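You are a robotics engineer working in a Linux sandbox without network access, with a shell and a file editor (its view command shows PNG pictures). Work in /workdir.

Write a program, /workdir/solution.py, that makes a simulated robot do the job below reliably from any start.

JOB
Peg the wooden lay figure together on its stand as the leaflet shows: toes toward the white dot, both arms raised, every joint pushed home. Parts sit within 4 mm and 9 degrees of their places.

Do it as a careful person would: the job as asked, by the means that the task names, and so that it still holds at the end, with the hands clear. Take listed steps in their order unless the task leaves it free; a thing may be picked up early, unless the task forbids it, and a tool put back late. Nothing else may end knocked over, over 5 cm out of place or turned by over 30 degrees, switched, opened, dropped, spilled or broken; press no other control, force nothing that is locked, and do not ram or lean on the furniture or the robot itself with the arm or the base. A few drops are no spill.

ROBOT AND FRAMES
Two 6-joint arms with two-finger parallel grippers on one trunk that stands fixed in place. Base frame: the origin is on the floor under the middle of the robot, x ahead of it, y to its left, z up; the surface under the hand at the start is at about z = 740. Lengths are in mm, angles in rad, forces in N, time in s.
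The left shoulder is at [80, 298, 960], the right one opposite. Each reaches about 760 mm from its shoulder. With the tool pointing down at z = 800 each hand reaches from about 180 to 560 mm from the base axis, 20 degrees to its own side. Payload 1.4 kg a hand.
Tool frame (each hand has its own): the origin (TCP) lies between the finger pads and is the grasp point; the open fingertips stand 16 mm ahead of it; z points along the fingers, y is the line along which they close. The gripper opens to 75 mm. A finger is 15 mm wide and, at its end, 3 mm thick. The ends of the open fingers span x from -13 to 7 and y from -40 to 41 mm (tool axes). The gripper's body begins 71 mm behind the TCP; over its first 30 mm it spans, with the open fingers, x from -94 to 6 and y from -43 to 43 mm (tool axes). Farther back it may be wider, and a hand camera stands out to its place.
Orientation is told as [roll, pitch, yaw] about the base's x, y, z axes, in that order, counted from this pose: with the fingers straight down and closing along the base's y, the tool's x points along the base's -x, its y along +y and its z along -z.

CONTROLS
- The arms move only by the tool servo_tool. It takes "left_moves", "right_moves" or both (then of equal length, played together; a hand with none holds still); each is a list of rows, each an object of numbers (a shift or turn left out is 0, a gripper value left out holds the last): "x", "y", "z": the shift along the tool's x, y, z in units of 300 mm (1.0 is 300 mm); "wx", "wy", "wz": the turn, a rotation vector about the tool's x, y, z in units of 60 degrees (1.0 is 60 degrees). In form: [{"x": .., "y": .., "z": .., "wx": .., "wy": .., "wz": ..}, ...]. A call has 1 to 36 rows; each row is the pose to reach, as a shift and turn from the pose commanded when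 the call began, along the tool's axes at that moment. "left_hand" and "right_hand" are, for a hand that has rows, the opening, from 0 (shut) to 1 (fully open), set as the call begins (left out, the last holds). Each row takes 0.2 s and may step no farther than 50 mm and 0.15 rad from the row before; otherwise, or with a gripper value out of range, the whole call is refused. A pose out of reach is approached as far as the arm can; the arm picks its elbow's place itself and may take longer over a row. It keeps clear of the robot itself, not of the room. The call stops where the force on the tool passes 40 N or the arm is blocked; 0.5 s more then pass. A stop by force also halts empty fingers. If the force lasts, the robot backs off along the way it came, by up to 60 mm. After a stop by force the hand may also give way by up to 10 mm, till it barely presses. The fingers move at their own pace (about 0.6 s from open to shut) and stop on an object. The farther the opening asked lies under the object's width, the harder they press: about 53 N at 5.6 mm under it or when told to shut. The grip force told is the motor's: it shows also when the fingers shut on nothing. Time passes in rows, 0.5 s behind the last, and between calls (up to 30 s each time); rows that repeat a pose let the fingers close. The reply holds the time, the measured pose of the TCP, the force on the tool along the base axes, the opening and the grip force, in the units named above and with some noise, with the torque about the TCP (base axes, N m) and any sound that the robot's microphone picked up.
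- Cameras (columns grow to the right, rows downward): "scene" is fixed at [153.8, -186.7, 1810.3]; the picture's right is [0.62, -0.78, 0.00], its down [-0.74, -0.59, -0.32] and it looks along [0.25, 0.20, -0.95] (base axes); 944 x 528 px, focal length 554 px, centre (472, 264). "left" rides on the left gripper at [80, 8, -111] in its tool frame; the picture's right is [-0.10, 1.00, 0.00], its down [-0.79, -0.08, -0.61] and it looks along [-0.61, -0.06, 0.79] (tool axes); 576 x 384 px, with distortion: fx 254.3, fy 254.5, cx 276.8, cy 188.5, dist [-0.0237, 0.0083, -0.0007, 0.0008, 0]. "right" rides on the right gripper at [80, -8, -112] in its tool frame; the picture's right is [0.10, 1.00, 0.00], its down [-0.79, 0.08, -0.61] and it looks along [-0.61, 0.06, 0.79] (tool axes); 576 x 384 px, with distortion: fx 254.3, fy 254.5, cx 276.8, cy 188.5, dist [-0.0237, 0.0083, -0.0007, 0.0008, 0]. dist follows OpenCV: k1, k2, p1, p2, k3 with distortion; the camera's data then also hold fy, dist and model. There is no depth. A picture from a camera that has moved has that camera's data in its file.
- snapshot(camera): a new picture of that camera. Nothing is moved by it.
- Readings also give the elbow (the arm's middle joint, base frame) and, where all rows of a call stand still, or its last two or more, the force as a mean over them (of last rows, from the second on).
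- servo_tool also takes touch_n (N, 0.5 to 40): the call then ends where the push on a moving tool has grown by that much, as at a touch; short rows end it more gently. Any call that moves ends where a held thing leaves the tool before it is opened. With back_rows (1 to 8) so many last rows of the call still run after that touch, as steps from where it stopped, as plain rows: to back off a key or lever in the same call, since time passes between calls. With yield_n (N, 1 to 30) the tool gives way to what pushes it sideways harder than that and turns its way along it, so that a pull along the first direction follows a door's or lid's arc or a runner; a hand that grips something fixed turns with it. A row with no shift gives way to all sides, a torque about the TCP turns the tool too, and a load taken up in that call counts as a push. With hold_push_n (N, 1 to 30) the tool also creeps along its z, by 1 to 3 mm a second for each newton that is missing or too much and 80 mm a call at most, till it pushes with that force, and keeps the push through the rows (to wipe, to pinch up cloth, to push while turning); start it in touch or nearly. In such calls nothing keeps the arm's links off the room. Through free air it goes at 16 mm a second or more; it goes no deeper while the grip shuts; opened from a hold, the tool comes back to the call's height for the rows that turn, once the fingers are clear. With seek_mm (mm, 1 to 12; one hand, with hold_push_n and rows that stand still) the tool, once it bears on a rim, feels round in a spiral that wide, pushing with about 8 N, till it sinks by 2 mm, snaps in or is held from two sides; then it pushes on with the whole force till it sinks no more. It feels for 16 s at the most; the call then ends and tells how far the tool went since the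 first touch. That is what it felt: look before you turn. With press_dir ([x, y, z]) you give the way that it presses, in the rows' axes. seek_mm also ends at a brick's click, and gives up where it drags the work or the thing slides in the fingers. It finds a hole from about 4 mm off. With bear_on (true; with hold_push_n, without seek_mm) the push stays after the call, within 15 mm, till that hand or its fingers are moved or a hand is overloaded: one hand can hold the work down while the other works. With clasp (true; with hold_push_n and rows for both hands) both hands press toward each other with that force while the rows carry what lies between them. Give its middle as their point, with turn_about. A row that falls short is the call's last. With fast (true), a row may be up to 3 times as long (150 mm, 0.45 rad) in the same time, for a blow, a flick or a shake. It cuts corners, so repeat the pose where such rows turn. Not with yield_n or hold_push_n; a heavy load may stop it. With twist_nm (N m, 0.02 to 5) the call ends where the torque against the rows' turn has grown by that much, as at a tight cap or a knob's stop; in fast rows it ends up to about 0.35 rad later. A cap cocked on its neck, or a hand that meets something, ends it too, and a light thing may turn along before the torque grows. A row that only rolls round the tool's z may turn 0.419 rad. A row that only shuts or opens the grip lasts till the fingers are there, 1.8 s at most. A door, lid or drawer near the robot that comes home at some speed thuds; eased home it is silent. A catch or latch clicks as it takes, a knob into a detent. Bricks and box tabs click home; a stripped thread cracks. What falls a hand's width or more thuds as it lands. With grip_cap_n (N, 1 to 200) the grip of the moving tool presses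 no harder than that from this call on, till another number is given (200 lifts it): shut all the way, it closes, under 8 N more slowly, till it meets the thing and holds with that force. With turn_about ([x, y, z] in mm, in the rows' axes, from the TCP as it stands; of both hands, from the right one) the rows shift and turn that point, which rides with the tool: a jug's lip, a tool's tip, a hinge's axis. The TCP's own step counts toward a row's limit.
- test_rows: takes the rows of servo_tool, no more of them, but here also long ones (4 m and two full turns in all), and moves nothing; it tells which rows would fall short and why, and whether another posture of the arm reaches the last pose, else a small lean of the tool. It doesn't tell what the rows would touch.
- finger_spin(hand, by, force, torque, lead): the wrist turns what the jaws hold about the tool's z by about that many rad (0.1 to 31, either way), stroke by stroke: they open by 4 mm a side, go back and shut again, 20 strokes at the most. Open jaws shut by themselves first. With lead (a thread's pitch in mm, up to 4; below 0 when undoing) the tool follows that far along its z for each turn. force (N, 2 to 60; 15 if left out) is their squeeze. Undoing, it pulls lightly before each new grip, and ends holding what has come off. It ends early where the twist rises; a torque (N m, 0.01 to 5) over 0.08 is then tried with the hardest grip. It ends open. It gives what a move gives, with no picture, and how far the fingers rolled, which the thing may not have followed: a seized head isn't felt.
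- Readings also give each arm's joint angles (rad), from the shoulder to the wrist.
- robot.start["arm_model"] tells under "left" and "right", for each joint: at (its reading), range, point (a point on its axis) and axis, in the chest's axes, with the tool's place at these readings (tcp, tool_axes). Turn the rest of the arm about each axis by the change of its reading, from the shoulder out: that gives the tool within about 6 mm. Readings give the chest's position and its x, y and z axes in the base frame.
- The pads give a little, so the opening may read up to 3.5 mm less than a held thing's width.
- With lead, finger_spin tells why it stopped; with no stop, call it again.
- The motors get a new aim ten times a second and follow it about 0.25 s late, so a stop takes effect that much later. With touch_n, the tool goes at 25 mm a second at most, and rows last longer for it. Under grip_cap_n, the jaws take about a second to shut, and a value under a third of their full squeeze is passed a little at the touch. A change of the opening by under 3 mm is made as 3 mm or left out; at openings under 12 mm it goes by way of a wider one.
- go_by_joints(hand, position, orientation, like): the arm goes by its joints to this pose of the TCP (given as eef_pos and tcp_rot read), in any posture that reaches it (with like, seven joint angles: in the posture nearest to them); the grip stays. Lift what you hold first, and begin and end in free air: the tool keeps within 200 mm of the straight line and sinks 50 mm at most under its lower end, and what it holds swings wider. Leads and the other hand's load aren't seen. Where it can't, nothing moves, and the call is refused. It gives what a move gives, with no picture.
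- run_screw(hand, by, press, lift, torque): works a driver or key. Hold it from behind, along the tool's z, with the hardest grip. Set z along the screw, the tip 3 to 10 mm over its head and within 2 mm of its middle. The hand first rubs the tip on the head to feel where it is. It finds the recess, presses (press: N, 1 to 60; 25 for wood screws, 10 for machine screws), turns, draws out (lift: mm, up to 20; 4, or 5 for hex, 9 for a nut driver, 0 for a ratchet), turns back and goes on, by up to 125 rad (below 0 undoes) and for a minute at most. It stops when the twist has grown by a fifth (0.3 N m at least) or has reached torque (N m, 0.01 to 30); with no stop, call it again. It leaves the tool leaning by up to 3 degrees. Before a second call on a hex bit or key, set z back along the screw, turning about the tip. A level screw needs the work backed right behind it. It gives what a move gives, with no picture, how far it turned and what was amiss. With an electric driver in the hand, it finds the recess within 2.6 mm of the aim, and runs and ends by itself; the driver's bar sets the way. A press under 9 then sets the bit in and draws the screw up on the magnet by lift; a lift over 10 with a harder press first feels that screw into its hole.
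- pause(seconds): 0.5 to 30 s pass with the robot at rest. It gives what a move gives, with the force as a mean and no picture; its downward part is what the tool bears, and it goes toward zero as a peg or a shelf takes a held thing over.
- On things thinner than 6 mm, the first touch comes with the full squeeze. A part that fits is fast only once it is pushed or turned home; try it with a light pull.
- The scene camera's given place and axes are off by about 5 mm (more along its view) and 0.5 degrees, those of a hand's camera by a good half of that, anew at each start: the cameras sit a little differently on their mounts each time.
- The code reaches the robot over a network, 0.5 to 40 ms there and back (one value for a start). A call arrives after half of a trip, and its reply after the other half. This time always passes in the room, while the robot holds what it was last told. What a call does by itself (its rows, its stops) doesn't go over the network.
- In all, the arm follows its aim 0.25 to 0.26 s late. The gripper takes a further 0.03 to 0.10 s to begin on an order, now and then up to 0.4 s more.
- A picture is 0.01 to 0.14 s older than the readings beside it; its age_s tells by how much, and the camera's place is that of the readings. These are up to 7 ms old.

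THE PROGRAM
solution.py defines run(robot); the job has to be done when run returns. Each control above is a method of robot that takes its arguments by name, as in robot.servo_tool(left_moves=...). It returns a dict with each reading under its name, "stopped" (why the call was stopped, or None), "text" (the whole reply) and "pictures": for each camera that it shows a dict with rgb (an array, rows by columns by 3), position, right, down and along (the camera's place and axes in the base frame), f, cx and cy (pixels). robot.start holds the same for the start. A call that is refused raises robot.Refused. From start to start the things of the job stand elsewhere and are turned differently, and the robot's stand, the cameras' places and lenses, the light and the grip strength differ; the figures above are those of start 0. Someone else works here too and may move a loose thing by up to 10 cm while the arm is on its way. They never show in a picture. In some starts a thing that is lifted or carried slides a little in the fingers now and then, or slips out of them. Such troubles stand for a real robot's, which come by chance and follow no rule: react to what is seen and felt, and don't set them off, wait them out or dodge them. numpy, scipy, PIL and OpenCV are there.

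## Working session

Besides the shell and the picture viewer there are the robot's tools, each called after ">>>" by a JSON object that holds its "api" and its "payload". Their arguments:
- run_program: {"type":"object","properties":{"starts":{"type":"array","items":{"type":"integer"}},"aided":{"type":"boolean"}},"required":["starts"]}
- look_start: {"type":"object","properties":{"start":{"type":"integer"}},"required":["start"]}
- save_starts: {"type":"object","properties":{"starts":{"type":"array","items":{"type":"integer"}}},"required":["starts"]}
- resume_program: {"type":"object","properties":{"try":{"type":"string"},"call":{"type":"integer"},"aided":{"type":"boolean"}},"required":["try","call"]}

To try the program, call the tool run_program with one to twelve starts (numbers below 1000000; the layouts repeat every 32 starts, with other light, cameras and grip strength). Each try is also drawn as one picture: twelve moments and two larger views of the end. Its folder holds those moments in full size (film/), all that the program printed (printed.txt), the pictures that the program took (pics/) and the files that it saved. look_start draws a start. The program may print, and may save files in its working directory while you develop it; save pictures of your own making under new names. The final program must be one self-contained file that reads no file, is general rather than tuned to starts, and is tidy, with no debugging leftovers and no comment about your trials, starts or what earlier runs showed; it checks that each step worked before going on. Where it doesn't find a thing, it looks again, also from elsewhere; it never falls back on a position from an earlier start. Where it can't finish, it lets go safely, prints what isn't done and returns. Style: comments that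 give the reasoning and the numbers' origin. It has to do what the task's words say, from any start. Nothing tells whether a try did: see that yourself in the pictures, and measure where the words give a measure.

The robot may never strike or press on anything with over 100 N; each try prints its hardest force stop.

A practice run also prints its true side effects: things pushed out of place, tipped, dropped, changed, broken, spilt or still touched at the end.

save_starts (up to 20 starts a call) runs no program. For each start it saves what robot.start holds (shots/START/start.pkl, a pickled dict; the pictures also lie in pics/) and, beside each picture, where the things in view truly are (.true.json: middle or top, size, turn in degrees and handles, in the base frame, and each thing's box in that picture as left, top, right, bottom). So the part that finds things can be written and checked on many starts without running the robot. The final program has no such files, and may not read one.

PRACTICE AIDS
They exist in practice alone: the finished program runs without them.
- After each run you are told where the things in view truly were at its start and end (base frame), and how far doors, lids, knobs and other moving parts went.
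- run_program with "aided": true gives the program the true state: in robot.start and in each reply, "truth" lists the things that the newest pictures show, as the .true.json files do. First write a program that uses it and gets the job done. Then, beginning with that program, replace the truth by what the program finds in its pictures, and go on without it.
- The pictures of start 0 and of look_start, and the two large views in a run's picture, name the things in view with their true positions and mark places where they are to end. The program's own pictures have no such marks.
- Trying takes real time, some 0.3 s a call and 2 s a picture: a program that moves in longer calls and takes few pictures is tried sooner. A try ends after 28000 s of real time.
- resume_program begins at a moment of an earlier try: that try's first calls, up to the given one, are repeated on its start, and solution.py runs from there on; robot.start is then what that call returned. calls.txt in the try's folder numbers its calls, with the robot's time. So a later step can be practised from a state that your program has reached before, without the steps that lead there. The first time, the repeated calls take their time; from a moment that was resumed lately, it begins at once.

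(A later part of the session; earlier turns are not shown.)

```bash
cd /workdir; cat src/s8_bench.py; cat src/s4_shapes.py
```

```text
# ---------------------------------------------------------------------------------------------
# The bench: what stands where, and getting the arms and their cameras about among it
# ---------------------------------------------------------------------------------------------

# What the survey looks at with the left hand (the right one mirrors it): the place on the mat, the
# distance, and the turn from the arm's own direction and the dip of the line of sight in degrees.
SURVEY = (((-125, 300), 300, 0, 80), ((-125, 260), 300, 45, 58), ((35, 300), 310, 30, 60),
          ((135, 280), 310, -17, 55), ((105, 120), 310, 30, 50), ((-25, 100), 300, -30, 62),
          ((-135, 80), 300, -17, 82), ((-95, 170), 290, -45, 48), ((5, 220), 330, 0, 36))
# The pegs sit loosely, so a part on the figure may be found this far (mm, degrees) from its last place.
WOBBLE = np.array([.8, .8, .4, 1, 1, 1.5])
# The same for a loose part that is seen again, and for a part as the fingers close on it.
AT_REST, IN_GRIP = np.array([2, 2, 1, 2, 2, 4.]), np.array([1.5, 1.5, 1.5, 4, 4, 5])
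PIN_BALLS = np.c_[PINS, np.full(len(PINS), 4.)]
# While a part is not accounted for, anything up to a thigh's height may stand anywhere.
ANYWHERE = np.c_[grid(np.arange(-260, 260, 80), np.arange(-440, 441, 80), [0]), np.full(84, 90.)]


def sight(hand, target, distance, heading, dip, below=19 * DEG):
    """Tool poses whose camera sees the target below the fingers, where they hide nothing."""
    heading, dip, distance = np.broadcast_arrays(heading, dip, distance)
    tools = tool_axes(heading, 52.3 * DEG - dip + below)
    way = np.stack([np.cos(heading) * np.cos(dip), np.sin(heading) * np.cos(dip), -np.sin(dip)], -1)
    return placed(tools, target - distance[..., None] * way - tools[..., :3, :3] @ hand.cal.mount[:3, 3])


def moved(before, after):
    """Whether two sightings of a part differ by more than their errors."""
    change = gap(before, after)
    return norm(change[:3]) > 6 or norm(change[3:]) > 12


def heading_to(hand, point):
    out = point - hand.cal.root[:3, 3]
    return np.arctan2(out[1], out[0])


class Bench:
    def __init__(self, robot):
        self.robot = robot
        self.hands = left, right = [Hand(robot, name) for name in SIDE]
        left.other, right.other = right, left
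        self.stand = Body(STAND, turn(2, -np.pi / 2), (2, 2, .2, .2, .2, 5))
        # The stand's pose as first found, without the tilt that noise gives it.
        self.plumb = self.stand.pose
        self.loose, self.seated, self.yielding = [], {}, False
        self.leaflet = leaflet_box(LEAFLET, 15, 110)
        # Where parts were last seen that have since been moved or dropped.
        self.last_seen = []
        # Once a part has fallen, it may lie on the stand or lean on something.
        self.spilt = False
        # How many parts the last search has failed to find; the work goes on till one of them is due.
        self.unfound = 0

    @property
    def figure(self):
        return [self.stand] + list(self.seated.values())

    @property
    def missing(self):
        """The shapes of the parts that are neither loose in a known place, nor held, nor seated."""
        known = self.loose + list(self.seated.values()) + [hand.held for hand in self.hands if hand.held]
        return list((collections.Counter(step[0] for step in STEPS) -
                     collections.Counter(body.shape for body in known)).elements())

    def space(self, hand, without=(), alone=False):
        """The room for one arm; alone leaves out the other arm, which can be sent away."""
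        balls = [body.balls for body in self.figure + self.loose if body not in without] + [PIN_BALLS]
        if len(self.missing) > self.unfound and hand.held is None:
            balls.append(ANYWHERE)
        if not alone:
            balls.append(hand.other.bulk() + [0, 0, 0, 12])
        return Space(hand, np.concatenate(balls), self.leaflet)

    def look(self, hand, picture=None, learn=True):
        """A picture, placed by the arm's calibration and the pins in it, from which the calibration
        learns. Without learn it is placed by how far the arm has moved since the last one."""
        view, cal, other = hand.look(picture), hand.cal, hand.other
        if hand.width > 74 and len(cal.mount_fits) < 7:
            cal.learn_mount(view)
            cal.place(view)
        view.evidence = match_pins(view, 6 if len(cal.evidence) < 2 else 4) if learn else None
        if view.evidence:
            cal.learn(view.reading, view.evidence)
            cal.place(view)
            apply_evidence(view, view.evidence)
        if learn:
            hand.adopt(view)
        view.pose = hand.pose @ cal.mount
        view.own_jaws = [Body(jaw_shape(round(hand.width), False), inv(cal.mount))]
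        view.other_jaws = [Body(jaw_shape(round(other.width), True), other.pose)]
        cover(view, [])
        return view

    def make_room(self, hand, tools):
        """Sends the other arm away if it stands where this one is about to work."""
        other = hand.other
        near = Space(hand, other.bulk(), self.leaflet)
        if other.held is None and near.clearance(hand.cal.solve(np.array(tools)), 75, walls=False).min() < 30:
            self.park(other)

    def travel(self, hand, joints, opening=None):
        """Takes the arm through free air to a posture. The other arm yields if it is in the way."""
        if hand.astray:
            hand.anchor()
        other, width = hand.other, max(hand.width, opening or 0)
        ways = (Space.route, 16), (Space.route, 16), (Space.route, 10), (Space.wander, 9), (Space.route, 5)
        for k, (method, margin) in enumerate(ways[:1] * bool(hand.held) + ways):
            # If it can be done, a part is carried over the mat all the way, so that it can't fall to the floor.
            space = self.space(hand)
            space.fenced = k == 0 and bool(hand.held)
            path = method(space, hand.joints, joints, width, hand.load, margin)
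            if path is not None:
                hand.drift, space.fenced = np.eye(4), False
                return hand.follow(space.paced(path, width, hand.load), opening)
            if other.held is None and not self.yielding:
                self.yielding = True
                with contextlib.suppress(Trouble):
                    self.park(other)
                self.yielding = False
        raise NoWay(f'the {hand.name} arm finds no free way')

    def parking(self, hand):
        return hand.cal.solve(hand.from_base @ placed(tool_axes(0.35 * hand.side, 0.2), (255, 390 * hand.side, 1000)))

    def park(self, hand):
        if abs(hand.joints - self.parking(hand)).max() > 0.1:
            self.travel(hand, self.parking(hand))

    def find_board(self, hand):
        """Looks from high up, going by the robot's own frame, until two pictures have shown the pins."""
        views = [self.look(hand, self.robot.start['pictures'][hand.name])]
        for place, heading, pitch in (((330, 230, 1010), -.1, .2), ((380, 150, 1020), -.3, .3),
                                      ((300, 330, 1000), .1, .2), ((270, 130, 1000), -.4, 0),
                                      ((400, 260, 1010), 0, .1), ((260, 240, 990), -.2, 0)):
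            if len(hand.cal.evidence) >= 2:
                break
            tool = placed(tool_axes(heading * hand.side, pitch), np.array(place) * [1, hand.side, 1])
            with contextlib.suppress(Trouble):
                hand.follow(subdivide([hand.joints, backward(inv(hand.base) @ tool)], 38, 0.11)[1:])
            views.append(self.look(hand))
        if len(hand.cal.evidence) < 2:
            raise Trouble(f'the {hand.name} camera does not find the board')
        with contextlib.suppress(Trouble):
            hand.follow(subdivide([hand.joints, self.parking(hand)], 38, 0.11)[1:])
        return views

    def survey(self, hand, sense=1):
        """Pictures of one half of the table from many sides; with sense -1, from other sides."""
        views = []
        with contextlib.suppress(Trouble):
            self.park(hand.other)
        for place, distance, swing, dip in SURVEY:
            target = np.array([place[0], place[1] * hand.side, 0.])
            share, change = grid([1, .7, .4, 0], [0, 8, -8, 16, -16]).T
            heading = heading_to(hand, target) + share * swing * sense * hand.side * DEG
            joints = hand.cal.solve(sight(hand, target, distance, heading, (dip + change) * DEG))
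            fine = (slack(joints) > 0.06) & (self.space(hand).clearance(joints, 75) > 15)
            if fine.any():
                with contextlib.suppress(Trouble):
                    self.travel(hand, joints[fine.argmax()], 75)
                    views.append(self.look(hand))
        return views

    def inspect(self, point, count, distances=(220, 260, 300, 360), dips=(30, 42, 55, 68, 80)):
        """Pictures of one place, each from as near as may be and from a new side."""
        options, views = [], []
        for hand in self.hands:
            swing, dip, distance = grid(np.arange(-75, 76, 15), dips, distances).T
            tools = sight(hand, point, distance, heading_to(hand, point) + swing * DEG, dip * DEG)
            joints, space = hand.cal.solve(tools), self.space(hand, alone=True)
            fine = slack(joints) > 0.08
            fine[fine] = space.clearance(joints[fine], 75) > 16
            things = np.concatenate([body.balls for body in self.figure + self.loose])
            things = things[norm(things[:, :3] - point) > 60]
            for q, tool in zip(joints[fine], tools[fine]):
                eye = (tool @ hand.cal.mount)[:3, 3]
                if (cdist(np.linspace(point, eye, 25), things[:, :3]) > things[:, 3] + 6).all():
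                    options.append((hand, q, tool, unit(eye - point), norm(eye - point)))

        def worth(option):
            hand, joints, _, side, distance = option
            novelty = min([norm(side - unit(view.pose[:3, 3] - point)) for view in views] + [0.9])
            return novelty / distance / (1 + 0.1 * norm(joints - hand.joints))

        for _ in range(count + 3):
            if options and len(views) < count:
                hand, joints, tool, *_ = options.pop(np.argmax([worth(option) for option in options]))
                with contextlib.suppress(Trouble):
                    self.make_room(hand, [tool])
                    self.travel(hand, joints, 75)
                    views.append(self.look(hand))
        return views

    def open_spots(self, views):
        """The likely spots, without those on the leaflet and on the stand's blocks, which look like parts."""
        spots, (frame, low, high) = likely_spots(views), self.leaflet
        out = norm(spots[:, :2])
        free = (out > STAND_TIERS[1][0] + 2) | (out < 56) & self.spilt
        return spots[free & (box_distance(carry(frame, spots + 15 * UP), low, high) > 4)]

    def recount(self, views):
        """Strikes off the loose parts that the pictures no longer show where they were."""
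        for part in list(self.loose):
            seen = Body(part.shape, part.pose, AT_REST)
            near = nearest_views(views, part.centre, 4)
            if len(near) > 1:
                refit(seen, near, [body for body in self.figure + self.loose if body is not part])
                if seen.points > 50 and (seen.support < THERE or moved(part.pose, seen.pose)):
                    self.loose.remove(part)
                    self.last_seen.append(part.centre)

    def take_stock(self, views):
        """Finds missing parts in the pictures. Most stand upright and are plain to see; what may be
        one of the others is looked at again from new sides before it counts."""
        if len(views) < 2:
            return
        self.recount(views)
        spots = self.open_spots(views)
        self.loose += find_parts(self.missing, views, self.figure + self.loose, spots, False, 0.72)[0]
        if not self.missing:
            return
        looked = []
        for guess in find_parts(self.missing, views, self.figure + self.loose, spots, True, 1)[1]:
            if guess.shape in self.missing and guess.support > 0.42 and len(looked) < 8 and \
                    all(norm(guess.centre - place) > 25 for place in looked):
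                looked.append(guess.centre)
                close = self.inspect(guess.centre, 3)
                around = guess.centre + grid(*[np.arange(-15, 16, 3)] * 2, [0])
                around[:, 2] = ground(around)
                close += nearest_views(views, guess.centre, 2)
                best = find_parts(self.missing, close, self.figure + self.loose, around, True, 1)[1][:1]
                self.loose += [body for body in best if body.support > 0.58]

    def search(self):
        """Looks for missing parts: first around where they were last seen, then over the whole table.
        The last round begins from nothing, in case one part has been taken for another."""
        self.unfound = 0
        while self.missing and self.last_seen:
            place = self.last_seen.pop()
            self.take_stock(self.inspect(np.r_[place[:2], 10], 4, (300, 340, 400), (32, 45, 60, 75)))
        for sense in (1, -1):
            if self.missing:
                views = [view for hand in self.hands for view in self.survey(hand, sense)]
                if sense < 0:
                    self.loose = []
                self.take_stock(views)
        self.last_seen, self.unfound = [], len(self.missing)
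        if self.missing:
            raise NotFound('not to be found: ' + ', '.join(shape.name for shape in self.missing))

    def get_bearings(self):
        """Calibrates both arms on the board and finds the leaflet, the stand and the parts."""
        views = [view for hand in self.hands for view in self.find_board(hand)]
        views += [view for hand in self.hands for view in self.survey(hand)]
        for view in views:
            view.hand.cal.place(view)
            if view.evidence:
                apply_evidence(view, view.evidence)
        self.leaflet = leaflet_box(find_leaflet(views))
        dot = find_dot(views)
        if dot is None:
            dot = find_dot(self.inspect(20 * UP, 4, (280, 320), (45, 60)))
        if dot is None:
            raise Trouble('the white dot does not show')
        self.stand.pose = turn(2, dot + np.pi / 2)
        fit([self.stand], views)
        self.stand.spread = np.array([.5, .5, .2, .2, .2, 1])
        self.plumb = placed(turn(2, gap(np.eye(4), self.stand.pose)[5] * DEG), self.stand.pose[:3, 3] * [1, 1, 0])
        self.take_stock(views)


# ---------------------------------------------------------------------------------------------
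# The parts: convex pieces measured in close pictures, and how they go together
# ---------------------------------------------------------------------------------------------

WOOD, DARK, OTHER = range(3)


def lathe(*rings, sides=24, power=2.):
    """The corners of a turned piece, from rings (z, radius) or (z, radius along x, radius along y)."""
    c, s = np.cos(np.arange(sides) * 2 * np.pi / sides), np.sin(np.arange(sides) * 2 * np.pi / sides)
    bulge = (abs(c) ** power + abs(s) ** power) ** (-1 / power)
    return np.concatenate([np.c_[ring[1] * c * bulge, ring[-1] * s * bulge, np.full(sides, ring[0])] for ring in rings])


def bead(z, radius, low, high, x=0.):
    """A ball around (x, 0, z), cut flat at the heights low and high."""
    angles = np.linspace(*np.arcsin((np.array([low, high]) - z) / radius), 8)
    return lathe(*zip(z + radius * np.sin(angles), radius * np.cos(angles))) + [x, 0, 0]


def block(low, high):
    return grid(*zip(low, high)).astype(float)


class Piece:
    """A convex solid."""

    def __init__(self, corners, finish=WOOD):
        self.corners, self.finish = corners, finish
        self.hull = ConvexHull(corners)
        self.planes = np.unique(self.hull.equations.round(4), axis=0)
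        self.centre = (corners.min(0) + corners.max(0)) / 2
        self.radius = norm(corners - self.centre).max()

    def depth(self, points):
        return -(points @ self.planes[:, :3].T + self.planes[:, 3]).max(-1)

    def crossing(self, eye, points, grown=0.):
        """Where the ray from eye through each point (at 1) enters the piece; inf where it misses."""
        rays = points - eye
        found = np.full(len(points), np.inf)
        near = norm(np.cross(unit(rays), self.centre - eye)) < self.radius + max(grown, 0)
        if near.any():
            height, rate = self.planes[:, :3] @ eye + self.planes[:, 3] - grown, rays[near] @ self.planes[:, :3].T
            at = -height / np.where(rate == 0, 1e-9, rate)
            enter, leave = np.where(rate < 0, at, 0).max(1), np.where(rate >= 0, at, np.inf).min(1)
            found[near] = np.where(enter < leave, enter, np.inf)
        return found

    def skin(self):
        """Points all over the surface, about 2 mm apart."""
        faces = self.corners[self.hull.simplices]
        mixes = np.random.default_rng(0).dirichlet([.7] * 3, 1 + 6000 // len(faces))
        points = np.r_[self.corners, (mixes @ faces).reshape(-1, 3)]
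        return points[np.unique(points // 2.5, axis=0, return_index=True)[1]]

    def balls(self):
        """A few balls that stand for the piece to within about 1.5 mm."""
        bare = self.skin()
        half = np.ptp(self.corners, axis=0) / 2
        centres = self.centre + grid(*[np.arange(-(h // 2), h // 2 + 1) * 2 for h in half])
        radii = self.depth(centres) + 0.8
        centres, radii = centres[radii > 2], radii[radii > 2]
        covers = cdist(centres, bare) < radii[:, None] + 2
        chosen = []
        while covers.shape[1] > 0.04 * len(bare) and covers.any():
            chosen.append((covers.sum(1) + 0.01 * radii).argmax())
            covers = covers[:, ~covers[chosen[-1]]]
        return np.c_[centres[chosen], radii[chosen]]


def peg(x, z, square=False, height=12.):
    """A dark peg, 6 mm across, with its chamfer."""
    rings = (0, 2.95), (height - 1.6, 2.95), (height, 1.85)
    corners = np.concatenate([block((-r, -r, h), (r, r, h))[::2] for h, r in rings]) if square else lathe(*rings, sides=12)
    return Piece(corners + [x, 0, z], DARK)


class Shape:
    """A kind of part. Its origin is the mouth of its socket, z is up, and toes point along -y.

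    period: the turn about z after which it looks the same (0 for a round part).
    grips: where the pads may lie, as (height or point, direction of closing or None for any, width, cost).
    lies: how it rests when it has fallen over, as (tilt, azimuth of the side that is down) in degrees;
    in these poses its centre of mass lies lowest."""

    def __init__(self, name, period, grips, *pieces, lies=()):
        self.name, self.period, self.grips = name, period, grips
        self.pieces = [p if isinstance(p, Piece) else Piece(p) for p in pieces]
        self.corners = np.concatenate([p.corners for p in self.pieces])
        self.centre = (self.corners.min(0) + self.corners.max(0)) / 2
        self.radius = norm(self.corners - self.centre).max()
        rests = [turn(1, tilt * DEG) @ turn(2, -azimuth * DEG) for tilt, azimuth in ((0, 0), *lies)]
        # Each resting pose, the upright one first, with its middle over the origin of a level surface.
        self.rests = [placed(M, -np.r_[carry(M, self.centre)[:2], carry(M, self.corners)[:, 2].min()]) for M in rests]

    def balls(self):
        return np.concatenate([p.balls() for p in self.pieces])


X, Y = np.eye(3)[:2]
FOOT = Shape('foot', 2 * np.pi, [(13, X, 19.5, 0), (16, None, 18.5, .5), (29, None, 6, 6)],
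             lathe((0, 10), (7, 10), (14, 9.3), (21, 8)),
             np.array([(s * x, -y, k * (16.4 - 0.325 * y)) for s in (1, -1) for k in (0, 1)
                       for x, y in ((8.6, 4.7), (9.8, 18.3), (10.3, 24.5), (9.2, 32.5), (4.3, 38))]),
             peg(0, 21), lies=[(96, 0), (96, 180)])
SHIN = Shape('shin', 0, [(34, None, 21.4, 0), (55.7, None, 19.4, 1.5)],
             lathe((0, 7), (10, 8.3), (20, 9.7), (30, 10.5), (36, 10.7), (42, 10), (48, 7)),
             bead(55.7, 9.7, 48, 62), peg(0, 62), lies=[(88, 0)])
THIGH = Shape('thigh', 0, [(41, None, 26, 0), (58, None, 22.6, 1.5)],
              lathe((0, 9.1), (12, 10.5), (24, 11.7), (36, 12.9), (46, 13.1), (51, 8.2)),
              bead(58.1, 11.3, 50, 66), peg(0, 66), lies=[(85, 0)])
PELVIS = Shape('pelvis', np.pi, [(16, Y, 36, 0), (16, X, 67, 2), (44, X, 6, 5), (44, Y, 6, 5)],
               lathe((0, 33.5, 17.6), (8, 33.5, 18.1), (20, 33.3, 18), (28, 30.3, 16.4), (36, 22.8, 12.3),
                     sides=32, power=3.), peg(0, 36, True), lies=[(90, 90)])
WAIST = Shape('waist ball', np.pi / 2, [(13, None, 31, 0), (30, X, 6, 4), (30, Y, 6, 4)],
              bead(11, 15.5, 0, 22), peg(0, 22, True), lies=[(116, 0)])
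TORSO = Shape('torso', np.pi, [(34, Y, 39.6, 0), (66, None, 6, 3), (10, X, 70, 4)],
              lathe((0, 25.6, 13.7), (10, 31.3, 16), (20, 35.7, 18.2), (30, 39.1, 19.8), (40, 39.9, 19.9), sides=32),
              lathe((40, 20, 19.1), (48, 18.6, 18.2), (54, 15.3, 14.8), (58, 9.2, 9.2)),
              peg(0, 58), peg(32, 40, True, 13.5), peg(-32, 40, True, 13.5), lies=[(84, 90), (107, 90)])
NECK = Shape('neck', 0, [(12, None, 16, 0), (25, None, 6, 4)],
             lathe((0, 8.9), (6, 7.8)), lathe((6, 7.8), (17, 8)), peg(0, 17), lies=[(93, 0)])
HEAD = Shape('head', 0, [(25, None, 32.6, 0)],
             lathe((0, 8.1), (6, 11.8), (13, 14.7), (21, 16.3), (28, 16.3), (35, 14.2), (41, 9.7), (44, 2.5)),
             lies=[(82, 0)])
ARM = Shape('arm', 2 * np.pi, [(11, None, 22, 0), ((19, 0, 10), Y, 17.8, .3), ((53, 0, 10.5), None, 20.8, 1.5),
                               ((53, 0, 25), None, 6, 4)],
            bead(8.6, 11.1, 0, 19.6), bead(9.5, 10.4, 0, 17.2, 53),
            lathe((8, 7.5), (19, 8.9), (32, 8), (46, 6.6), sides=16)[:, [2, 0, 1]] + [0, 0, 9.5],
            peg(53, 17.2), lies=[(113, 90), (113, -90)])
FOREARM = Shape('forearm', 0, [(14, None, 17, 0), (40, None, 14.4, 1.5)],
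                lathe((0, 7), (8, 8.6), (16, 8.4), (26, 7.1), (34, 6.1)), bead(39.9, 7.2, 34, 44),
                peg(0, 44), lies=[(93, 0)])
HAND = Shape('hand', np.pi, [(height, turn(2, angle * DEG)[:3, 0], size * width, extra + cost)
                             for height, size, extra in ((13, 1, 0), (18, .99, .3))
                             for angle, width, cost in ((0, 22.4, 0), (90, 14.2, 0), (15, 22, 1.3), (-15, 22, 1.3))],
             lathe((0, 9.8, 6.2), (6, 10.9, 7.1), (14, 11.2, 7.1), (23, 10.2, 6.6), (30, 8.1, 5.3), (36, 3.3, 2.1)),
             lies=[(96, 90)])
STAND = Shape('stand', 2 * np.pi, [], Piece(lathe((0, 64), (13.5, 64), (18, 59), (20, 52), sides=48), OTHER),
              Piece(lathe((20, 1.95), (187, 1.95), sides=8), OTHER), peg(19, 20, True, 10), peg(-19, 20, True, 10))
STAND.balls = np.r_[[(0, 0, z, 2.5) for z in range(21, 187, 3)], [(x, 0, 26, 5) for x in (19, -19)]]

# The leaflet's steps in their order: the part, the step that it sits on (None: the stand), its place
# there and its turn. Steps of the same shape may be done in either order.
STEPS = [(FOOT, None, (19, 0, 20), 0), (FOOT, None, (-19, 0, 20), 0),
         (SHIN, 0, (0, 0, 21), 0), (SHIN, 1, (0, 0, 21), 0),
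         (THIGH, 2, (0, 0, 62), 0), (THIGH, 3, (0, 0, 62), 0),
         (PELVIS, None, (0, 0, 169), 0), (WAIST, 6, (0, 0, 36), 0), (TORSO, 7, (0, 0, 22), 0),
         (NECK, 8, (0, 0, 58), 0), (HEAD, 9, (0, 0, 17), 0),
         (ARM, 8, (32, 0, 40), 0), (ARM, 8, (-32, 0, 40), np.pi),
         (FOREARM, 11, (53, 0, 17.2), 0), (FOREARM, 12, (53, 0, 17.2), 0),
         (HAND, 13, (0, 0, 44), 0), (HAND, 14, (0, 0, 44), 0)]
SHAPES = list(dict.fromkeys(step[0] for step in STEPS))


class Body:
    """A shape somewhere, with the spread (mm and degrees, in the board's axes) of what is known of its pose.

    A rare stance has to fit the pictures better than a plain one, by its doubt."""

    def __init__(self, shape, pose, spread=(2, 2, .6, 1, 1, 6), doubt=0.):
        self.shape, self.pose, self.spread, self.doubt = shape, pose, np.array(spread, float), doubt
        self.support = self.points = 0

    @property
    def centre(self):
        return carry(self.pose, self.shape.centre)

    @property
    def balls(self):
        return moved_balls(self.pose, self.shape.balls)

    @property
    def tilt(self):
        return np.arccos(np.clip(self.pose[2, 2], -1, 1))


def moved_balls(M, balls):
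    return np.c_[carry(M, balls[:, :3]), balls[:, 3]]
```

```bash
cd /workdir; cat dev/t14.py; cat dev/sim.py; cat dev/lib.py; cat dev/mk.sh; cat dev/ed.py
```

```text
exec(open('/workdir/dev/replay.py').read())
s=undump(sys.argv[1]);name=sys.argv[2]
for part in [p for p in s.loose if p.shape.name==name]:
    print(part.centre,part.tilt/DEG,part.pose.round(2))
    t=time.time();P=s.planner(part,s.open_steps());print('ease',P.ease(),len(P.choice.widths))
    for sp in P.spaces:
        st=P.station(sp,part);k,a=st.best(8)
        for i,j in zip(k,a):
            G=P.choice.tools[i,j];T=part.pose@G;print('  ',sp.hand.name,'%.1f'%st.cost[i,j],'w',P.choice.widths[i],'pitch %.0f'%np.degrees(np.arctan2(-G[2,0],-G[2,2])),'tcp',G[:3,3].round(),'z',T[:3,2].round(2),'y',T[:3,1].round(2))
    print('direct',P.direct()[0]);c,ch=P.indirect();print('indirect',c,ch and [(b.centre.round(),round(b.tilt/DEG)) for b in ch]);print('aside',P.aside()[0],time.time()-t)
    print('spots',[p[0].centre.round() for p in P.stopovers])
"""kinematic dry run of the planning with perfect sight"""
exec(open('/workdir/dev/offline.py').read())
import resource
CEN={'foot':(0,-14,16.5),'arm':(26.2,0,14.5)};BYNAME={s.name:s for s in SHAPES}
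STANDS={0:(508,80),1:(610,80),2:(560,80),3:(560,80),8:(560,80),4:(460,80),5:(410,-70),6:(410,80),7:(500,-20),9:(460,30),10:(560,-120),11:(560,-20),14:(560,-20),12:(510,80),15:(510,80),13:(510,20)}
class R:
    start=FakeRobot.start
class DHand(Hand):
    rows=0
    def follow(s,rows,opening=None,learn=0):
        DHand.rows+=len(rows)+3.5;s.reading=s.plan_motors(np.array(rows))[1]
        if opening is not None: s.width=opening
    def set_opening(s,o,f=0): DHand.rows+=5;s.width=o or s.want-1.5;s.squeeze=9;s.width=71 if f else s.width
class Dry(Job):
    def look(s,h,picture=None,learn=True):
        v=copy.copy(h.lens);v.pose=h.pose@h.cal.mount;o=h.other
        v.own_jaws = [Body(jaw_shape(round(h.width), False), inv(h.cal.mount))];v.other_jaws = [Body(jaw_shape(round(o.width), True), o.pose)];return v
    def grip(s,hand,part,leg):
        G=leg.grasp;hand.want=leg.width;s.log.append('%s%s%.0f%s'%(part.shape.name[:4],hand.name[0].upper(),np.degrees(np.arctan2(-G[2,0],-G[2,2])),'p' if leg.width<7 else ''));Job.grip(s,hand,part,leg)
    def put_down(s,h,b):
        s.log[-1]+='(down)';p=h.held;Job.put_down(s,h,b)
        if p not in s.loose: 
            s.log[-1]+='(tip)';c=p.centre;a=unit(np.cross(UP,b[:3,2]));p.pose=motion(np.r_[0,0,0,a*20])@b;p.pose=shift(*(c-p.centre)[:2],-carry(p.pose,p.shape.corners)[:,2].min())@p.pose;s.loose.append(p)
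    def lay_aside(s,h): 
        s.log[-1]+='(LAY)';p=h.held;Job.lay_aside(s,h);p.pose=shift(*s.last_seen[0][:2])@p.shape.rests[-1];s.loose.append(p)
    def hand_over(s,leg): s.log[-1]+='(over)';return Job.hand_over(s,leg)
    def observe(s,part,spread,arrived=(),earlier=()):
        if earlier: s.log[-1]+='(2nd)'
        return Job.observe(s,part,spread,arrived,earlier)
    def get_bearings(s): pass
    def search(s): raise SystemExit
    def recover(s,t): s.log.append('\n   !!%s\n'%t);Job.recover(s,t)
def fit(bodies,*a,**k):
    for b in bodies: b.support=1
def sidestep(*a): return np.zeros(3)
def scene(n,o=None,seed=None):
    o=np.array([*(STANDS[n] if o is None else o),751.]);o0=np.array([*STANDS[n],751.])
    s=Dry(R);s.log=[];s.hands=l,r=[DHand(R,x) for x in SIDE];l.other,r.other=r,l
    for h in s.hands: h.cal.first_root=shift(60-o[0],300*h.side-o[1],209);h.reading=h.plan_motors(s.parking(h)[None])[1]
    if os.path.exists('/workdir/dev/found%d.pkl'%n):
        F,L=pickle.load(open('/workdir/dev/found%d.pkl'%n,'rb'));s.leaflet=leaflet_box(L);s.loose=[Body(BYNAME[a],b,c) for a,b,c in F];return s,o
    s.leaflet=leaflet_box(LEAFLET)
    for t in things(n):
        if t['name'][7:] in BYNAME:
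            sh=BYNAME[t['name'][7:]];c=np.array(t['centre'])-o0
            s.loose.append(Body(sh,shift(c[0],c[1],ground(c))@turn(2,t['yaw']*DEG)@sh.rests[t['tilt']>60]))
    rng=np.random.default_rng(n)
    while s.missing:
        c=rng.uniform([-200,-350],[80,350]);sh=s.missing[0]
        if min(norm(p.centre[:2]-c) for p in s.loose)>60 and norm(c)>120: s.loose.append(Body(sh,shift(*c)@turn(2,c[0])@sh.rests[0]))
    return s,o
if __name__=='__main__':
  _p=print
  def print(*a,**k): pass
  for n in map(int,sys.argv[1:]):
    s,o=scene(n);t=time.time();DHand.rows=0
    try: s.assemble();s.finish()
    except SystemExit: pass
    _p(n,o[:2],'n',len(s.seated),'cpu %.0f robot %.0f MB %d'%(time.time()-t,DHand.rows*.2,resource.getrusage(0).ru_maxrss//1024),' '.join(s.log),flush=True)
import os,sys,glob,pickle,time
os.environ['OMP_NUM_THREADS']='1';os.environ['OPENBLAS_NUM_THREADS']='1'
for f in sorted(glob.glob('/workdir/src/s*.py')): exec(compile(open(f).read(),f,'exec'))
np.set_printoptions(precision=2,suppress=True,linewidth=170)
def load(run): return pickle.load(open('/workdir/runs/%s/log.pkl'%run,'rb'))
def sheet(ims,n,name='a',f=1):
    ims=[cv2.resize(i,None,fx=f,fy=f,interpolation=cv2.INTER_CUBIC if f>1 else cv2.INTER_AREA) if f!=1 else i for i in ims]
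    H=max(i.shape[0] for i in ims);W=max(i.shape[1] for i in ims)
    ims=[cv2.copyMakeBorder(i if i.ndim==3 else np.dstack([i]*3),0,H-i.shape[0],0,W-i.shape[1],0) for i in ims]
    while len(ims)%n: ims.append(ims[0]*0)
    cv2.imwrite('/workdir/v/%s.png'%name,np.vstack([np.hstack(ims[i:i+n]) for i in range(0,len(ims),n)])[...,::-1])
def views(run):
    D=pickle.load(open('/workdir/runs/%s/views.pkl'%run,'rb'));out=[]
    for d in D['views']:
        v=View.__new__(View);v.__dict__.update(d);v.cache={};out.append(v)
    D['views']=out;return D
def tpose(D,t):
    st=[u for u in D['truth'] if u['name']=='figure board'][0]
    return np.array(t['centre'])-[st['centre'][0]+60,st['centre'][1],751]
def crop(v,c,r,n=300):
    """upright virtual pinhole view toward c, half width r mm"""
    eye=v.pose[:3,3];d=c-eye;L=norm(d);d=d/L;right=unit(np.cross(d,UP));down=np.cross(d,right)
    g=(np.arange(n)-(n-1)/2)/(n/2)*r;P=c+g[None,:,None]*right+g[:,None,None]*down
    uv=v.project(P).astype(np.float32)
    return cv2.remap(v.rgb,uv[...,0],uv[...,1],cv2.INTER_CUBIC),(lambda Q:(lambda q:np.stack([q@right,q@down],-1)/(q@d)[...,None]*L/r*(n/2)+(n-1)/2)(Q-eye))

def recal(run):
    D=views(run)
    for n in SIDE:
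        c=Calibration(SIDE[n]);c.mount=D['cal'][n]['mount'];vs=[v for v in D['views'] if v.name==n]
        for v in vs:
            c.place(v);v.ev=match_pins(v,6 if len(c.evidence)<2 else 4)
            if v.ev: c.learn(v.reading,v.ev)
        for v in vs:
            c.place(v)
            if v.ev: apply_evidence(v,v.ev)
        print(n,len(c.evidence),len(vs),c.x);D['cal'][n]=c.__dict__
    for v in D['views']: v.cache={}
    D['views']=[v.__dict__ for v in D['views']];pickle.dump(D,open('/workdir/runs/%s/views.pkl'%run,'wb'))

class _U(pickle.Unpickler):
    def persistent_load(s,p):
        if p[0]=='robot': return None
        if p[0]=='jaws': return jaw_shape(*p[1:])
        if p[0]=='shape': return {x.name:x for x in SHAPES+[STAND]}[p[1]]
        return globals().get(p[1],Bench)
def undump(f): return _U(open('/workdir/runs/'+f,'rb')).load()
#!/bin/bash
cd /workdir; (echo "import os;os.environ['OMP_NUM_THREADS']='1';os.environ['OPENBLAS_NUM_THREADS']='1'"; cat src/s*.py; for f in "$@"; do cat dev/$f.py; echo; done) > solution.py
mkdir -p /tmp/imp; cd /tmp/imp; python3 -c "exec(compile(open('/workdir/solution.py').read(),'solution.py','exec')); print('import ok')"
def sub(f,a,b,n=1):
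    import glob
    f=glob.glob('/workdir/src/%s_*.py'%f)[0] if '/' not in f else f
    s=open(f).read();assert s.count(a)>=1,(f,a);assert n==0 or s.count(a)==n,(f,a,s.count(a));open(f,'w').write(s.replace(a,b))
```

```bash
cd /workdir; cat src/s6_hand.py
```

```text
# ---------------------------------------------------------------------------------------------
# The arms: their bulk, and moving them despite soft, sticky joints
# ---------------------------------------------------------------------------------------------

def ball_row(a, b, radius, count):
    return np.c_[np.linspace(a, b, count), np.full(count, radius)]


def ball_gap(a, a_radii, b, b_radii):
    """The least distance between two sets of balls, or between the sets of two stacks."""
    square = (a ** 2).sum(-1)[..., None] + (b ** 2).sum(-1)[..., None, :] - 2 * a @ np.swapaxes(b, -1, -2)
    return (np.sqrt(np.maximum(square, 0)) - a_radii[:, None] - b_radii).min((-2, -1))


# A finger is a wedge. By its z in the tool frame: how far it reaches toward -x, and its thickness.
WEDGE_Z = (-50, -42, -31, -22, -11, 0, 10, 16)
WEDGE_X = (-94, -66, -52, -44, -34, -24, -15, -8)
WEDGE_THICK = (23.5, 21, 16, 12.5, 8.2, 5.7, 3.8, 3)
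# Balls (x, y, z, radius) that cover the links, by joint frame, as seen with the other hand's camera.
LINK_BALLS = {0: np.array([(0, 0, -50, 46)]),
              1: ball_row((0, 0, 0), (0, 0, 264), 46, 6),
              2: ball_row((-50, 0, 40), (-60, 0, 245), 42, 6),
              3: np.array([(0, 0, 35, 42), (-48, 0, 68, 44), (-78, 0, 68, 44)]),
              6: np.r_[ball_row((-45, 0, -100), (-45, 0, -185), 32, 4), [(-85, 0, -93, 20)],
                       ball_row((-5, 0, -120), (65, 0, -120), 12, 5)]}
CAMERA_BALL = np.array([84, 8, -119, 17])
# So many of these balls make the shoulder and upper arm, and so many the arm as far as the wrist.
UPPER_ARM, TO_WRIST = 7, 16
# The plate that both arms stand on, in the base frame, with 10 mm to spare.
TRUNK_LOW, TRUNK_HIGH = np.array([-200, -445, 790]), np.array([178, 445, 880])

# The stand's disc and the ring of blocks that hold it: radius and height.
STAND_TIERS = ((65, 20), (84, 8))
# A run-up that takes each joint through its play and moves the tool by a few mm.
RUN_UP = np.array([.4, .25, .25, .5, .6, .8]) * DEG
# Shoulder and elbow have this much more friction when they lift the outstretched arm.
LIFTING = np.array([0, .3, .3, 0, 0, 0]) * DEG
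SIDEWAYS = np.array([True, False, False, False, True, True])
# N m per rad, as measured by pressing on the mat. The wrist is by far the softest.
STIFFNESS = np.array([380., 400., 330., 12., 12., 12.])
# Roughly how much room each joint sweeps as it turns, and the range of postures that detours go through.
SWEEP = np.array([2, 2, 1.5, 1, 1, .7])
EASY_POSTURES = np.array([(-1.2, -.5, .7, -1., -1.3, -1.9), (1.2, 1.3, 2.3, 1.4, 1.3, 1.9)])


def jaw_distance(p, opening, solid=False):
    """The distance of points, in the tool frame, from the fingers and the gripper's front; with
    solid, the room between the fingers counts as theirs."""
    x, z, out = p[..., 0], p[..., 2], abs(p[..., 1]) - opening / 2
    beyond = np.stack([np.maximum(x - 6.5, 0.75 * (np.interp(z, WEDGE_Z, WEDGE_X) - x)),
                       np.maximum(-out - 99 * solid, 0.94 * (out - np.interp(z, WEDGE_Z, WEDGE_THICK))),
                       np.maximum(z - 16.5, -60 - z)], -1)
    finger = norm(np.maximum(beyond, 0)) + np.minimum(beyond.max(-1), 0)
    wide = max(45, opening / 2 + 24)
    return np.minimum(finger, box_distance(p, np.array([-96, -wide, -86]), np.array([7, wide, -49])))


@functools.lru_cache(64)
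def jaw_points(opening, across=2):
    """Points along the edges of the fingers and the gripper's front; with more across, on the faces too."""
    half, wide = opening / 2, max(45, opening / 2 + 24)
    points = [(x, s * (half + y), z) for z, back, thick in zip(WEDGE_Z, WEDGE_X, WEDGE_THICK)
              for x in np.linspace(6.5, back, across) for y in (0, thick) for s in (1, -1) if y or z > -20]
    return np.array(points + list(itertools.product((-96, -45, 7), (-wide, 0, wide), (-49, -86))), float)


@functools.cache
def jaw_shape(opening, whole):
    """The gripper as it hides things in pictures: its fingers and front, or the whole of it."""
    points = jaw_points(opening)
    pieces = [points[(points[:, 1] * s > 0) & (points[:, 2] > -45)] for s in (1, -1)]
    pieces.append(points[points[:, 2] < -45])
    if whole:
        pieces += [block((-80, -34, -215), (-10, 34, -86)), block((-10, -25, -138), (102, 25, -100))]
    return Shape('gripper', 0, [], *[Piece(corners, OTHER) for corners in pieces])


def subdivide(path, step, swing):
    """The joint path with points between, at most step mm and swing rad apart at the tool."""
    path = np.asarray(path)
    out = [path[:1]]
    for a, b in zip(path[:-1], path[1:]):
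        tools = forward(np.linspace(a, b, 9))
        moves = gap(tools[:-1], tools[1:])
        size = max(8 * norm(moves[:, :3]).max() / step, 8 * norm(moves[:, 3:]).max() * DEG / swing,
                   abs(b - a).max() / (1.3 * swing))
        out.append(np.linspace(a, b, int(np.ceil(max(size, 1))) + 1)[1:])
    return np.concatenate(out)


class Hand:
    """One arm. It is moved by true joint angles, which become rows for the robot's own kinematics."""

    def __init__(self, robot, name):
        self.robot, self.name, self.side = robot, name, SIDE[name]
        self.cal = Calibration(self.side)
        first_joint = robot.start['arm_model'][name]['point'][0]
        self.base = shift(*np.round(robot.start['chest position']) + [first_joint[0], first_joint[1], 0])
        self.command = self.told_pose(robot.start)
        self.reading = np.r_[backward(inv(self.base) @ self.command), np.zeros(6)]
        # How far each joint stops short of its command, going down and going up; learnt while moving.
        self.friction = np.tile(np.array([.2, .25, .25, .6, .55, .6]) * DEG, (2, 1))
        self.other, self.astray, self.lens = None, False, View(robot.start['pictures'][name])
        # The part in the fingers, and its pose in the tool frame.
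        self.held = self.hold = None
        # What pictures have shown the calibration to miss in this posture, in the tool frame.
        self.drift = np.eye(4)
        # The tool pose that the hand is making for, and those at which something has gone wrong.
        self.aim, self.failed = None, []
        self.note(robot.start)

    def told_pose(self, reply):
        M = shift(*reply[self.name + '_eef_pos'])
        M[:3, :3] = Rotation.from_euler('xyz', reply[self.name + '_tcp_rot']).as_matrix() @ np.diag([-1, 1, -1])
        return M

    def leaned(self, reading, q):
        """The reading after the motors have gone to q: they cross their play before the links follow."""
        return np.r_[q, np.clip(reading[6:] + (q - reading[:6]) / self.cal.play, -1, 1)]

    def note(self, reply):
        a, s = reply[self.name + '_joint angles'], -self.side
        q = np.array([s * a[0], a[1], a[3], a[4], s * (a[5] - np.pi / 2), s * a[6]])
        by_pose = backward(inv(self.base) @ self.told_pose(reply))
        self.reading = self.leaned(self.reading, (q + by_pose) / 2 if abs(q - by_pose).max() < 0.005 else q)
        self.angles = list(a)
        self.width = reply[self.name + '_grip_width']
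        self.squeeze = reply[self.name + '_finger_force']
        self.force = np.array(reply[self.name + '_force'], float)

    @property
    def joints(self):
        return self.cal.joints(self.reading)

    @property
    def pose(self):
        return self.cal.tool(self.joints) @ self.drift

    @property
    def load(self):
        """The held part as balls in the tool frame."""
        return np.zeros((0, 4)) if self.held is None else moved_balls(self.hold, self.held.shape.balls)

    @property
    def empty(self):
        return self.width < 2 or self.squeeze < 2

    @property
    def from_base(self):
        return self.cal.root @ inv(self.base)

    def look(self, picture=None):
        """A new picture, placed by the calibration. Its camera data are the finest reading there is."""
        view = View(picture or self.robot.snapshot(camera=self.name)['pictures'][self.name])
        self.reading = self.leaned(self.reading, backward(inv(self.base) @ view.told @ inv(nominal_mount(self.side))))
        view.hand, view.reading, view.opening = self, self.reading, self.width
        self.cal.place(view)
        return view

    def adopt(self, view):
        """Takes the pose of the newest picture for the true one."""
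        self.drift = inv(self.cal.tool(self.joints)) @ view.pose @ inv(self.cal.mount)

    def balls(self, joints):
        frames = link_frames(joints)
        balls = [(frames[k], b) for k, b in LINK_BALLS.items()] + [(frames[6], CAMERA_BALL[None] * [1, self.side, 1, 1])]
        return (np.concatenate([carry(self.cal.root @ F, b[:, :3]) for F, b in balls], -2),
                np.concatenate([b[:, 3] for _, b in balls]))

    def bulk(self, joints=None):
        """The whole arm and its load as balls, for the other arm to keep away from."""
        joints = self.joints if joints is None else joints
        centres, radii = self.balls(joints)
        jaws = jaw_points(self.width)
        at_tool = np.r_[np.c_[jaws, np.full(len(jaws), 8.)], self.load]
        return np.r_[np.c_[centres, radii], moved_balls(self.cal.tool(joints), at_tool)]

    def skid(self, point):
        """How far (mm) a point of the tool slips sideways for each mm that an obstacle holds it up."""
        J = self.cal.root[:3, :3] @ jacobian(self.joints, carry(inv(self.cal.root), point))[:3]
        give = J / STIFFNESS @ J[2]
        return give[:2] / give[2]

    def send(self, commands, opening=None, **options):
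        """Plays motor angles, one set to a row; returns the last reply."""
        if opening is not None:
            options[self.name + '_hand'] = float(np.clip(opening / 75, 0, 1))
        commands = subdivide(np.r_[backward(inv(self.base) @ self.command)[None], commands], 48, 0.145)[1:]
        poses = self.base @ forward(commands)
        for first in range(0, len(poses), 36):
            batch = poses[first:first + 36]
            rows = [dict(zip(('x', 'y', 'z', 'wx', 'wy', 'wz'), map(float, v)))
                    for v in gap(self.command, batch) / [300, 300, 300, 60, 60, 60]]
            reply = self.robot.servo_tool(**{self.name + '_moves': rows}, **options)
            self.command = batch[-1]
            # A stop of one arm sets the command of both to where they are.
            for hand in (self, self.other) if 'pose is now the measured' in reply['text'] else ():
                hand.command = hand.told_pose(reply)
            if 'out of reach' in reply['text'] and not reply['stopped']:
                self.command, self.astray = self.told_pose(reply), True
                reply['stopped'] = 'out of reach'
            if reply['stopped']:
                break
        return reply

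    def anchor(self):
        """Rows count from the commanded pose, which is not told after a row fell short. This sets it."""
        self.astray = False
        angles = Rotation.from_matrix(self.command[:3, :3] @ np.diag([-1, 1, -1])).as_euler('xyz')
        try:
            self.note(self.robot.go_by_joints(hand=self.name, position=self.command[:3, 3].tolist(),
                                              orientation=angles.tolist(), like=self.angles))
        except self.robot.Refused:
            self.astray = True

    def plan_motors(self, path):
        """For each step of a path: the command that overcomes friction and play, and the reading to come."""
        reading, joints, commands = self.reading, self.joints, []
        for goal, bend in zip(path, self.cal.bend(path)):
            way = np.clip((goal - joints) / (0.04 * DEG), -1, 1)
            lean = reading[6:] + abs(way) * (np.sign(way) - reading[6:])
            reading, joints = np.r_[goal - bend + self.cal.play * lean, lean], goal
            commands.append(reading[:6] + way * np.where(way > 0, self.friction[1], self.friction[0]))
        return np.array(commands), reading, way

    def follow(self, rows, opening=None, learn=0.2):
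        """Goes through true joint angles, one set to a row, and comes to rest at the last."""
        commands, expected, way = self.plan_motors(rows)
        reply = self.send(np.r_[commands, commands[-1:]], opening)
        if not reply['stopped']:
            self.reading = expected
        self.note(reply)
        if self.held and reply['stopped']:
            # The fingers take a moment to shut on nothing.
            self.note(self.robot.pause(seconds=1.5))
        if self.held and self.empty:
            raise Slipped(f'the {self.held.shape.name} has left the {self.name} hand')
        if reply['stopped']:
            raise Trouble(f'the {self.name} arm {reply["stopped"]}')
        short = (expected[:6] - self.reading[:6]) * way
        if abs(short).max() < DEG:
            self.friction += learn * short * np.array([way < -0.9, way > 0.9])

    def line(self, goal, spacing, share=1.):
        """The joint path along the straight line to a tool pose, of which a share has to be in reach."""
        start = self.pose
        way = gap(start, goal)
        count = int(np.ceil(max(norm(way[:3]) / spacing, norm(way[3:]) / 4, 1)))
        path = self.cal.solve(start @ motion(way * np.linspace(0, 1, count + 1)[1:, None]) @ inv(self.drift))
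        path = path[np.minimum.accumulate(slack(path)) > -0.03]
        if len(path) < share * count:
            raise NoWay(f'the {self.name} arm does not reach')
        return path

    def move(self, goal, spacing=12., share=1.):
        self.follow(self.line(goal, spacing, share))

    def creep(self, goal, way):
        """A short move in free air that ends with each joint going the given way. Play and friction
        then act alike each time, so what a picture has told of the arm's error goes on holding."""
        joints = self.line(goal, np.inf)[-1]
        for _ in range(3):
            self.follow(joints - np.outer([1, 1, 0.4, 0], way * RUN_UP + (way > 0) * LIFTING), learn=0.4)
            miss = self.pose[:3, 3] - goal[:3, 3]
            if norm(miss[:2]) < 0.8 and abs(miss[2]) < 2.5:
                break

    def slide(self, goal, spacing=2.5):
        """A slow move along a peg. The joints that set the tool sideways don't turn back across
        their play for the sake of a fraction of a millimetre."""
        path, joints = self.line(goal, spacing), self.joints
        held_back = SIDEWAYS & ((path[-1] - joints) * self.reading[6:] < 0) & (abs(path[-1] - joints) < RUN_UP / 2)
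        self.follow(np.where(held_back, joints, path), learn=0)

    def set_opening(self, opening, squeeze=200):
        """Moves the fingers alone: a row that stands still lasts until they are there. A squeeze (N)
        of 200 is as hard as they can."""
        still = np.tile(backward(inv(self.base) @ self.command), (1 if squeeze == 200 else 8, 1))
        self.note(self.send(still, opening, grip_cap_n=squeeze))


class Space:
    """What one arm has to keep clear of: balls, the table, the mat, the leaflet and the trunk."""

    def __init__(self, hand, balls, leaflet):
        self.hand, self.balls = hand, balls
        # Whether the fingers have to stay over the mat as well.
        self.fenced = False
        self.boxes = [(np.eye(4), np.array([-900, -900, -100]), np.array([900, 900, TABLE_Z])),
                      (np.eye(4), np.r_[MAT_LOW, -100], np.r_[MAT_HIGH, 0]),
                      (inv(hand.from_base), TRUNK_LOW, TRUNK_HIGH),
                      leaflet]

    def clearance(self, joints, opening, load=None, solid=True, walls=True):
        """The least distance (mm) for each posture. The load is balls in the tool frame.

        The calibration is poorer away from the fingers, so the links count as 4 mm nearer."""
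        hand = self.hand
        least = np.empty(len(joints))
        for first in range(0, len(joints), 400):
            some = joints[first:first + 400]
            tools = hand.cal.tool(some)
            centres, radii = hand.balls(some)
            radii = radii + 4
            if load is not None:
                centres, radii = np.concatenate([centres, carry(tools, load[:, :3])], 1), np.r_[radii, load[:, 3]]
            # The upper arm stands on the trunk, so it is left out of what has to clear the walls.
            jaws = jaw_points(opening)
            points = np.concatenate([centres[:, UPPER_ARM:], carry(tools, jaws)], 1)
            sizes = np.r_[radii[UPPER_ARM:], np.zeros(len(jaws))]
            found = [np.full(len(some), 100.)]
            if self.fenced:
                found.append(-off_mat(tools[:, :3, 3]) / 2)
            if walls:
                # The hand against its own upper arm: no calibration comes in, so it needs less of a margin.
                hand_on = slice(TO_WRIST - UPPER_ARM, None)
                found.append(ball_gap(points[:, hand_on], sizes[hand_on], centres[:, :UPPER_ARM], radii[:UPPER_ARM]) + 14)
                found += [(box_distance(carry(M, points), low, high) - sizes).min(1) for M, low, high in self.boxes]
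                found += [(np.maximum(norm(points[..., :2]) - radius, points[..., 2] - top) - sizes).min(1)
                          for radius, top in STAND_TIERS]
            near = cKDTree(points.reshape(-1, 3)[::2]).query(self.balls[:, :3])[0] - self.balls[:, 3]
            balls = self.balls[(near < 110) | (self.balls[:, 2] > 150)]
            if len(balls):
                found.append((jaw_distance(carry(inv(tools), balls[:, :3]), opening, solid) - balls[:, 3]).min(1))
                found.append(ball_gap(centres, radii, balls[:, :3], balls[:, 3]))
            least[first:first + 400] = np.min(found, 0)
        return least

    def free(self, path, opening, load, margin):
        """Whether a joint path keeps the margin; near its ends it may be as tight as they are."""
        path = subdivide(path, 7, 0.04)
        if self.clearance(path[3::6], opening, load).min(initial=0) < -15:
            return False
        room = self.clearance(path, opening, load)
        steps = np.arange(len(path))
        allowed = np.minimum(margin, np.minimum(room[0] - 0.7 + 0.8 * steps, room[-1] - 0.7 + 0.8 * steps[::-1]))
        return (room >= allowed).all()

    def route(self, start, goal, opening, load, margin):
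        """A joint path between two postures: straight if that is free, else the shortest detour found."""
        if self.free([start, goal], opening, load, margin):
            return np.array([start, goal])
        cal, random = self.hand.cal, np.random.default_rng(0)

        def retreats(joints):
            """Postures near an end: higher up, drawn back along the fingers, and so on."""
            tool = cal.tool(joints)
            moves = np.r_[[UP * d for d in (40, 90, 150)], [-tool[:3, 2] * d for d in (50, 110)],
                          random.normal(0, 50, (30, 3)) + 30 * UP - 40 * tool[:3, 2]]
            options = cal.solve(placed(np.tile(tool, (len(moves), 1, 1)), tool[:3, 3] + moves))
            options = options[slack(options) > 0.03]
            options = (q for q in options[self.clearance(options, opening, load) > margin + 4]
                       if self.free([joints, q], opening, load, margin))
            return [joints] + list(itertools.islice(options, 7))

        folded = [None] + [np.array([q1, -0.2, 1.9, 0.9, 0, (start[5] + goal[5]) / 2])
                           for q1 in ((start[0] + goal[0]) / 2, start[0], goal[0], 0.3 * self.hand.side)]
        paths = [np.array([q for q in (start, a, via, b, goal) if q is not None])
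                 for a, via, b in itertools.product(retreats(start), folded, retreats(goal))]
        paths.sort(key=lambda path: norm(np.diff(path, axis=0) * SWEEP).sum())
        for path in paths[1:]:
            path = path[np.r_[True, abs(np.diff(path, axis=0)).max(1) > 0]]
            if self.clearance((path[1:] + path[:-1]) / 2, opening, load).min() > 0 and \
                    self.free(path, opening, load, margin):
                return path
        return None

    def wander(self, start, goal, opening, load, margin):
        """For a way out of a pocket: grows a tree of free postures from each end until the two meet."""
        random = np.random.default_rng(0)
        trees = [[(self.clearance(q[None], opening, load)[0], [q])] for q in (start, goal)]
        for k in range(160):
            ends = [np.array([path[-1] for _, path in tree]) for tree in trees]
            tree, nodes = trees[k % 2], ends[k % 2]
            aims = np.r_[random.uniform(*EASY_POSTURES, (10, 6)), random.choice(ends[1 - k % 2], 5),
                         random.choice(nodes, 15) + random.normal(0, .3, (15, 6))]
            near = cdist(aims * SWEEP, nodes * SWEEP).argmin(1)
            steps = 0.3 * unit((aims - nodes[near]) * SWEEP) / SWEEP
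            ways = nodes[near, None] + steps[:, None] * np.linspace(0, 1, 9)[1:, None]
            rooms = self.clearance(ways.reshape(-1, 6), opening, load).reshape(len(ways), -1)
            for (room, path), q, along in zip([tree[i] for i in near], ways[:, -1], rooms):
                if along.min() > min(margin, room - 0.5) and slack(q) > 0.03 and norm(link_frames(q)[5][:2, 3]) > 130:
                    tree.append((along[-1], path + [q]))
            i, j = np.unravel_index(cdist(*[q * SWEEP for q in ends]).argmin(), [len(q) for q in ends])
            if self.free([ends[0][i], ends[1][j]], opening, load, margin):
                rest, path = trees[0][i][1][1:] + trees[1][j][1][::-1], [start]
                while rest:
                    n = next((n for n in range(len(rest))[:0:-1] if self.free([path[-1], rest[n]], opening, load, margin)), 0)
                    path, rest = path + [rest[n]], rest[n + 1:]
        return None

    def paced(self, path, opening, load):
        """Rows along a route. The arm trails its rows and so cuts corners: it goes slowly where there
        is little room, and each corner gets a row of its own."""
        rows = []
        for leg in zip(path[:-1], path[1:]):
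            fine = subdivide(leg, 4, 0.0125)
            pace = np.clip(self.clearance(fine, opening, load) / 4.5, 3, 10)
            times = np.r_[0, np.cumsum(1 / pace[1:])]
            shares = np.interp(np.linspace(0, times[-1], int(times[-1]) + 2)[1:], times, np.linspace(0, 1, len(fine)))
            rows += list(leg[0] + np.outer(np.r_[shares, 1], leg[1] - leg[0]))
        return np.array(rows[:-1])
```

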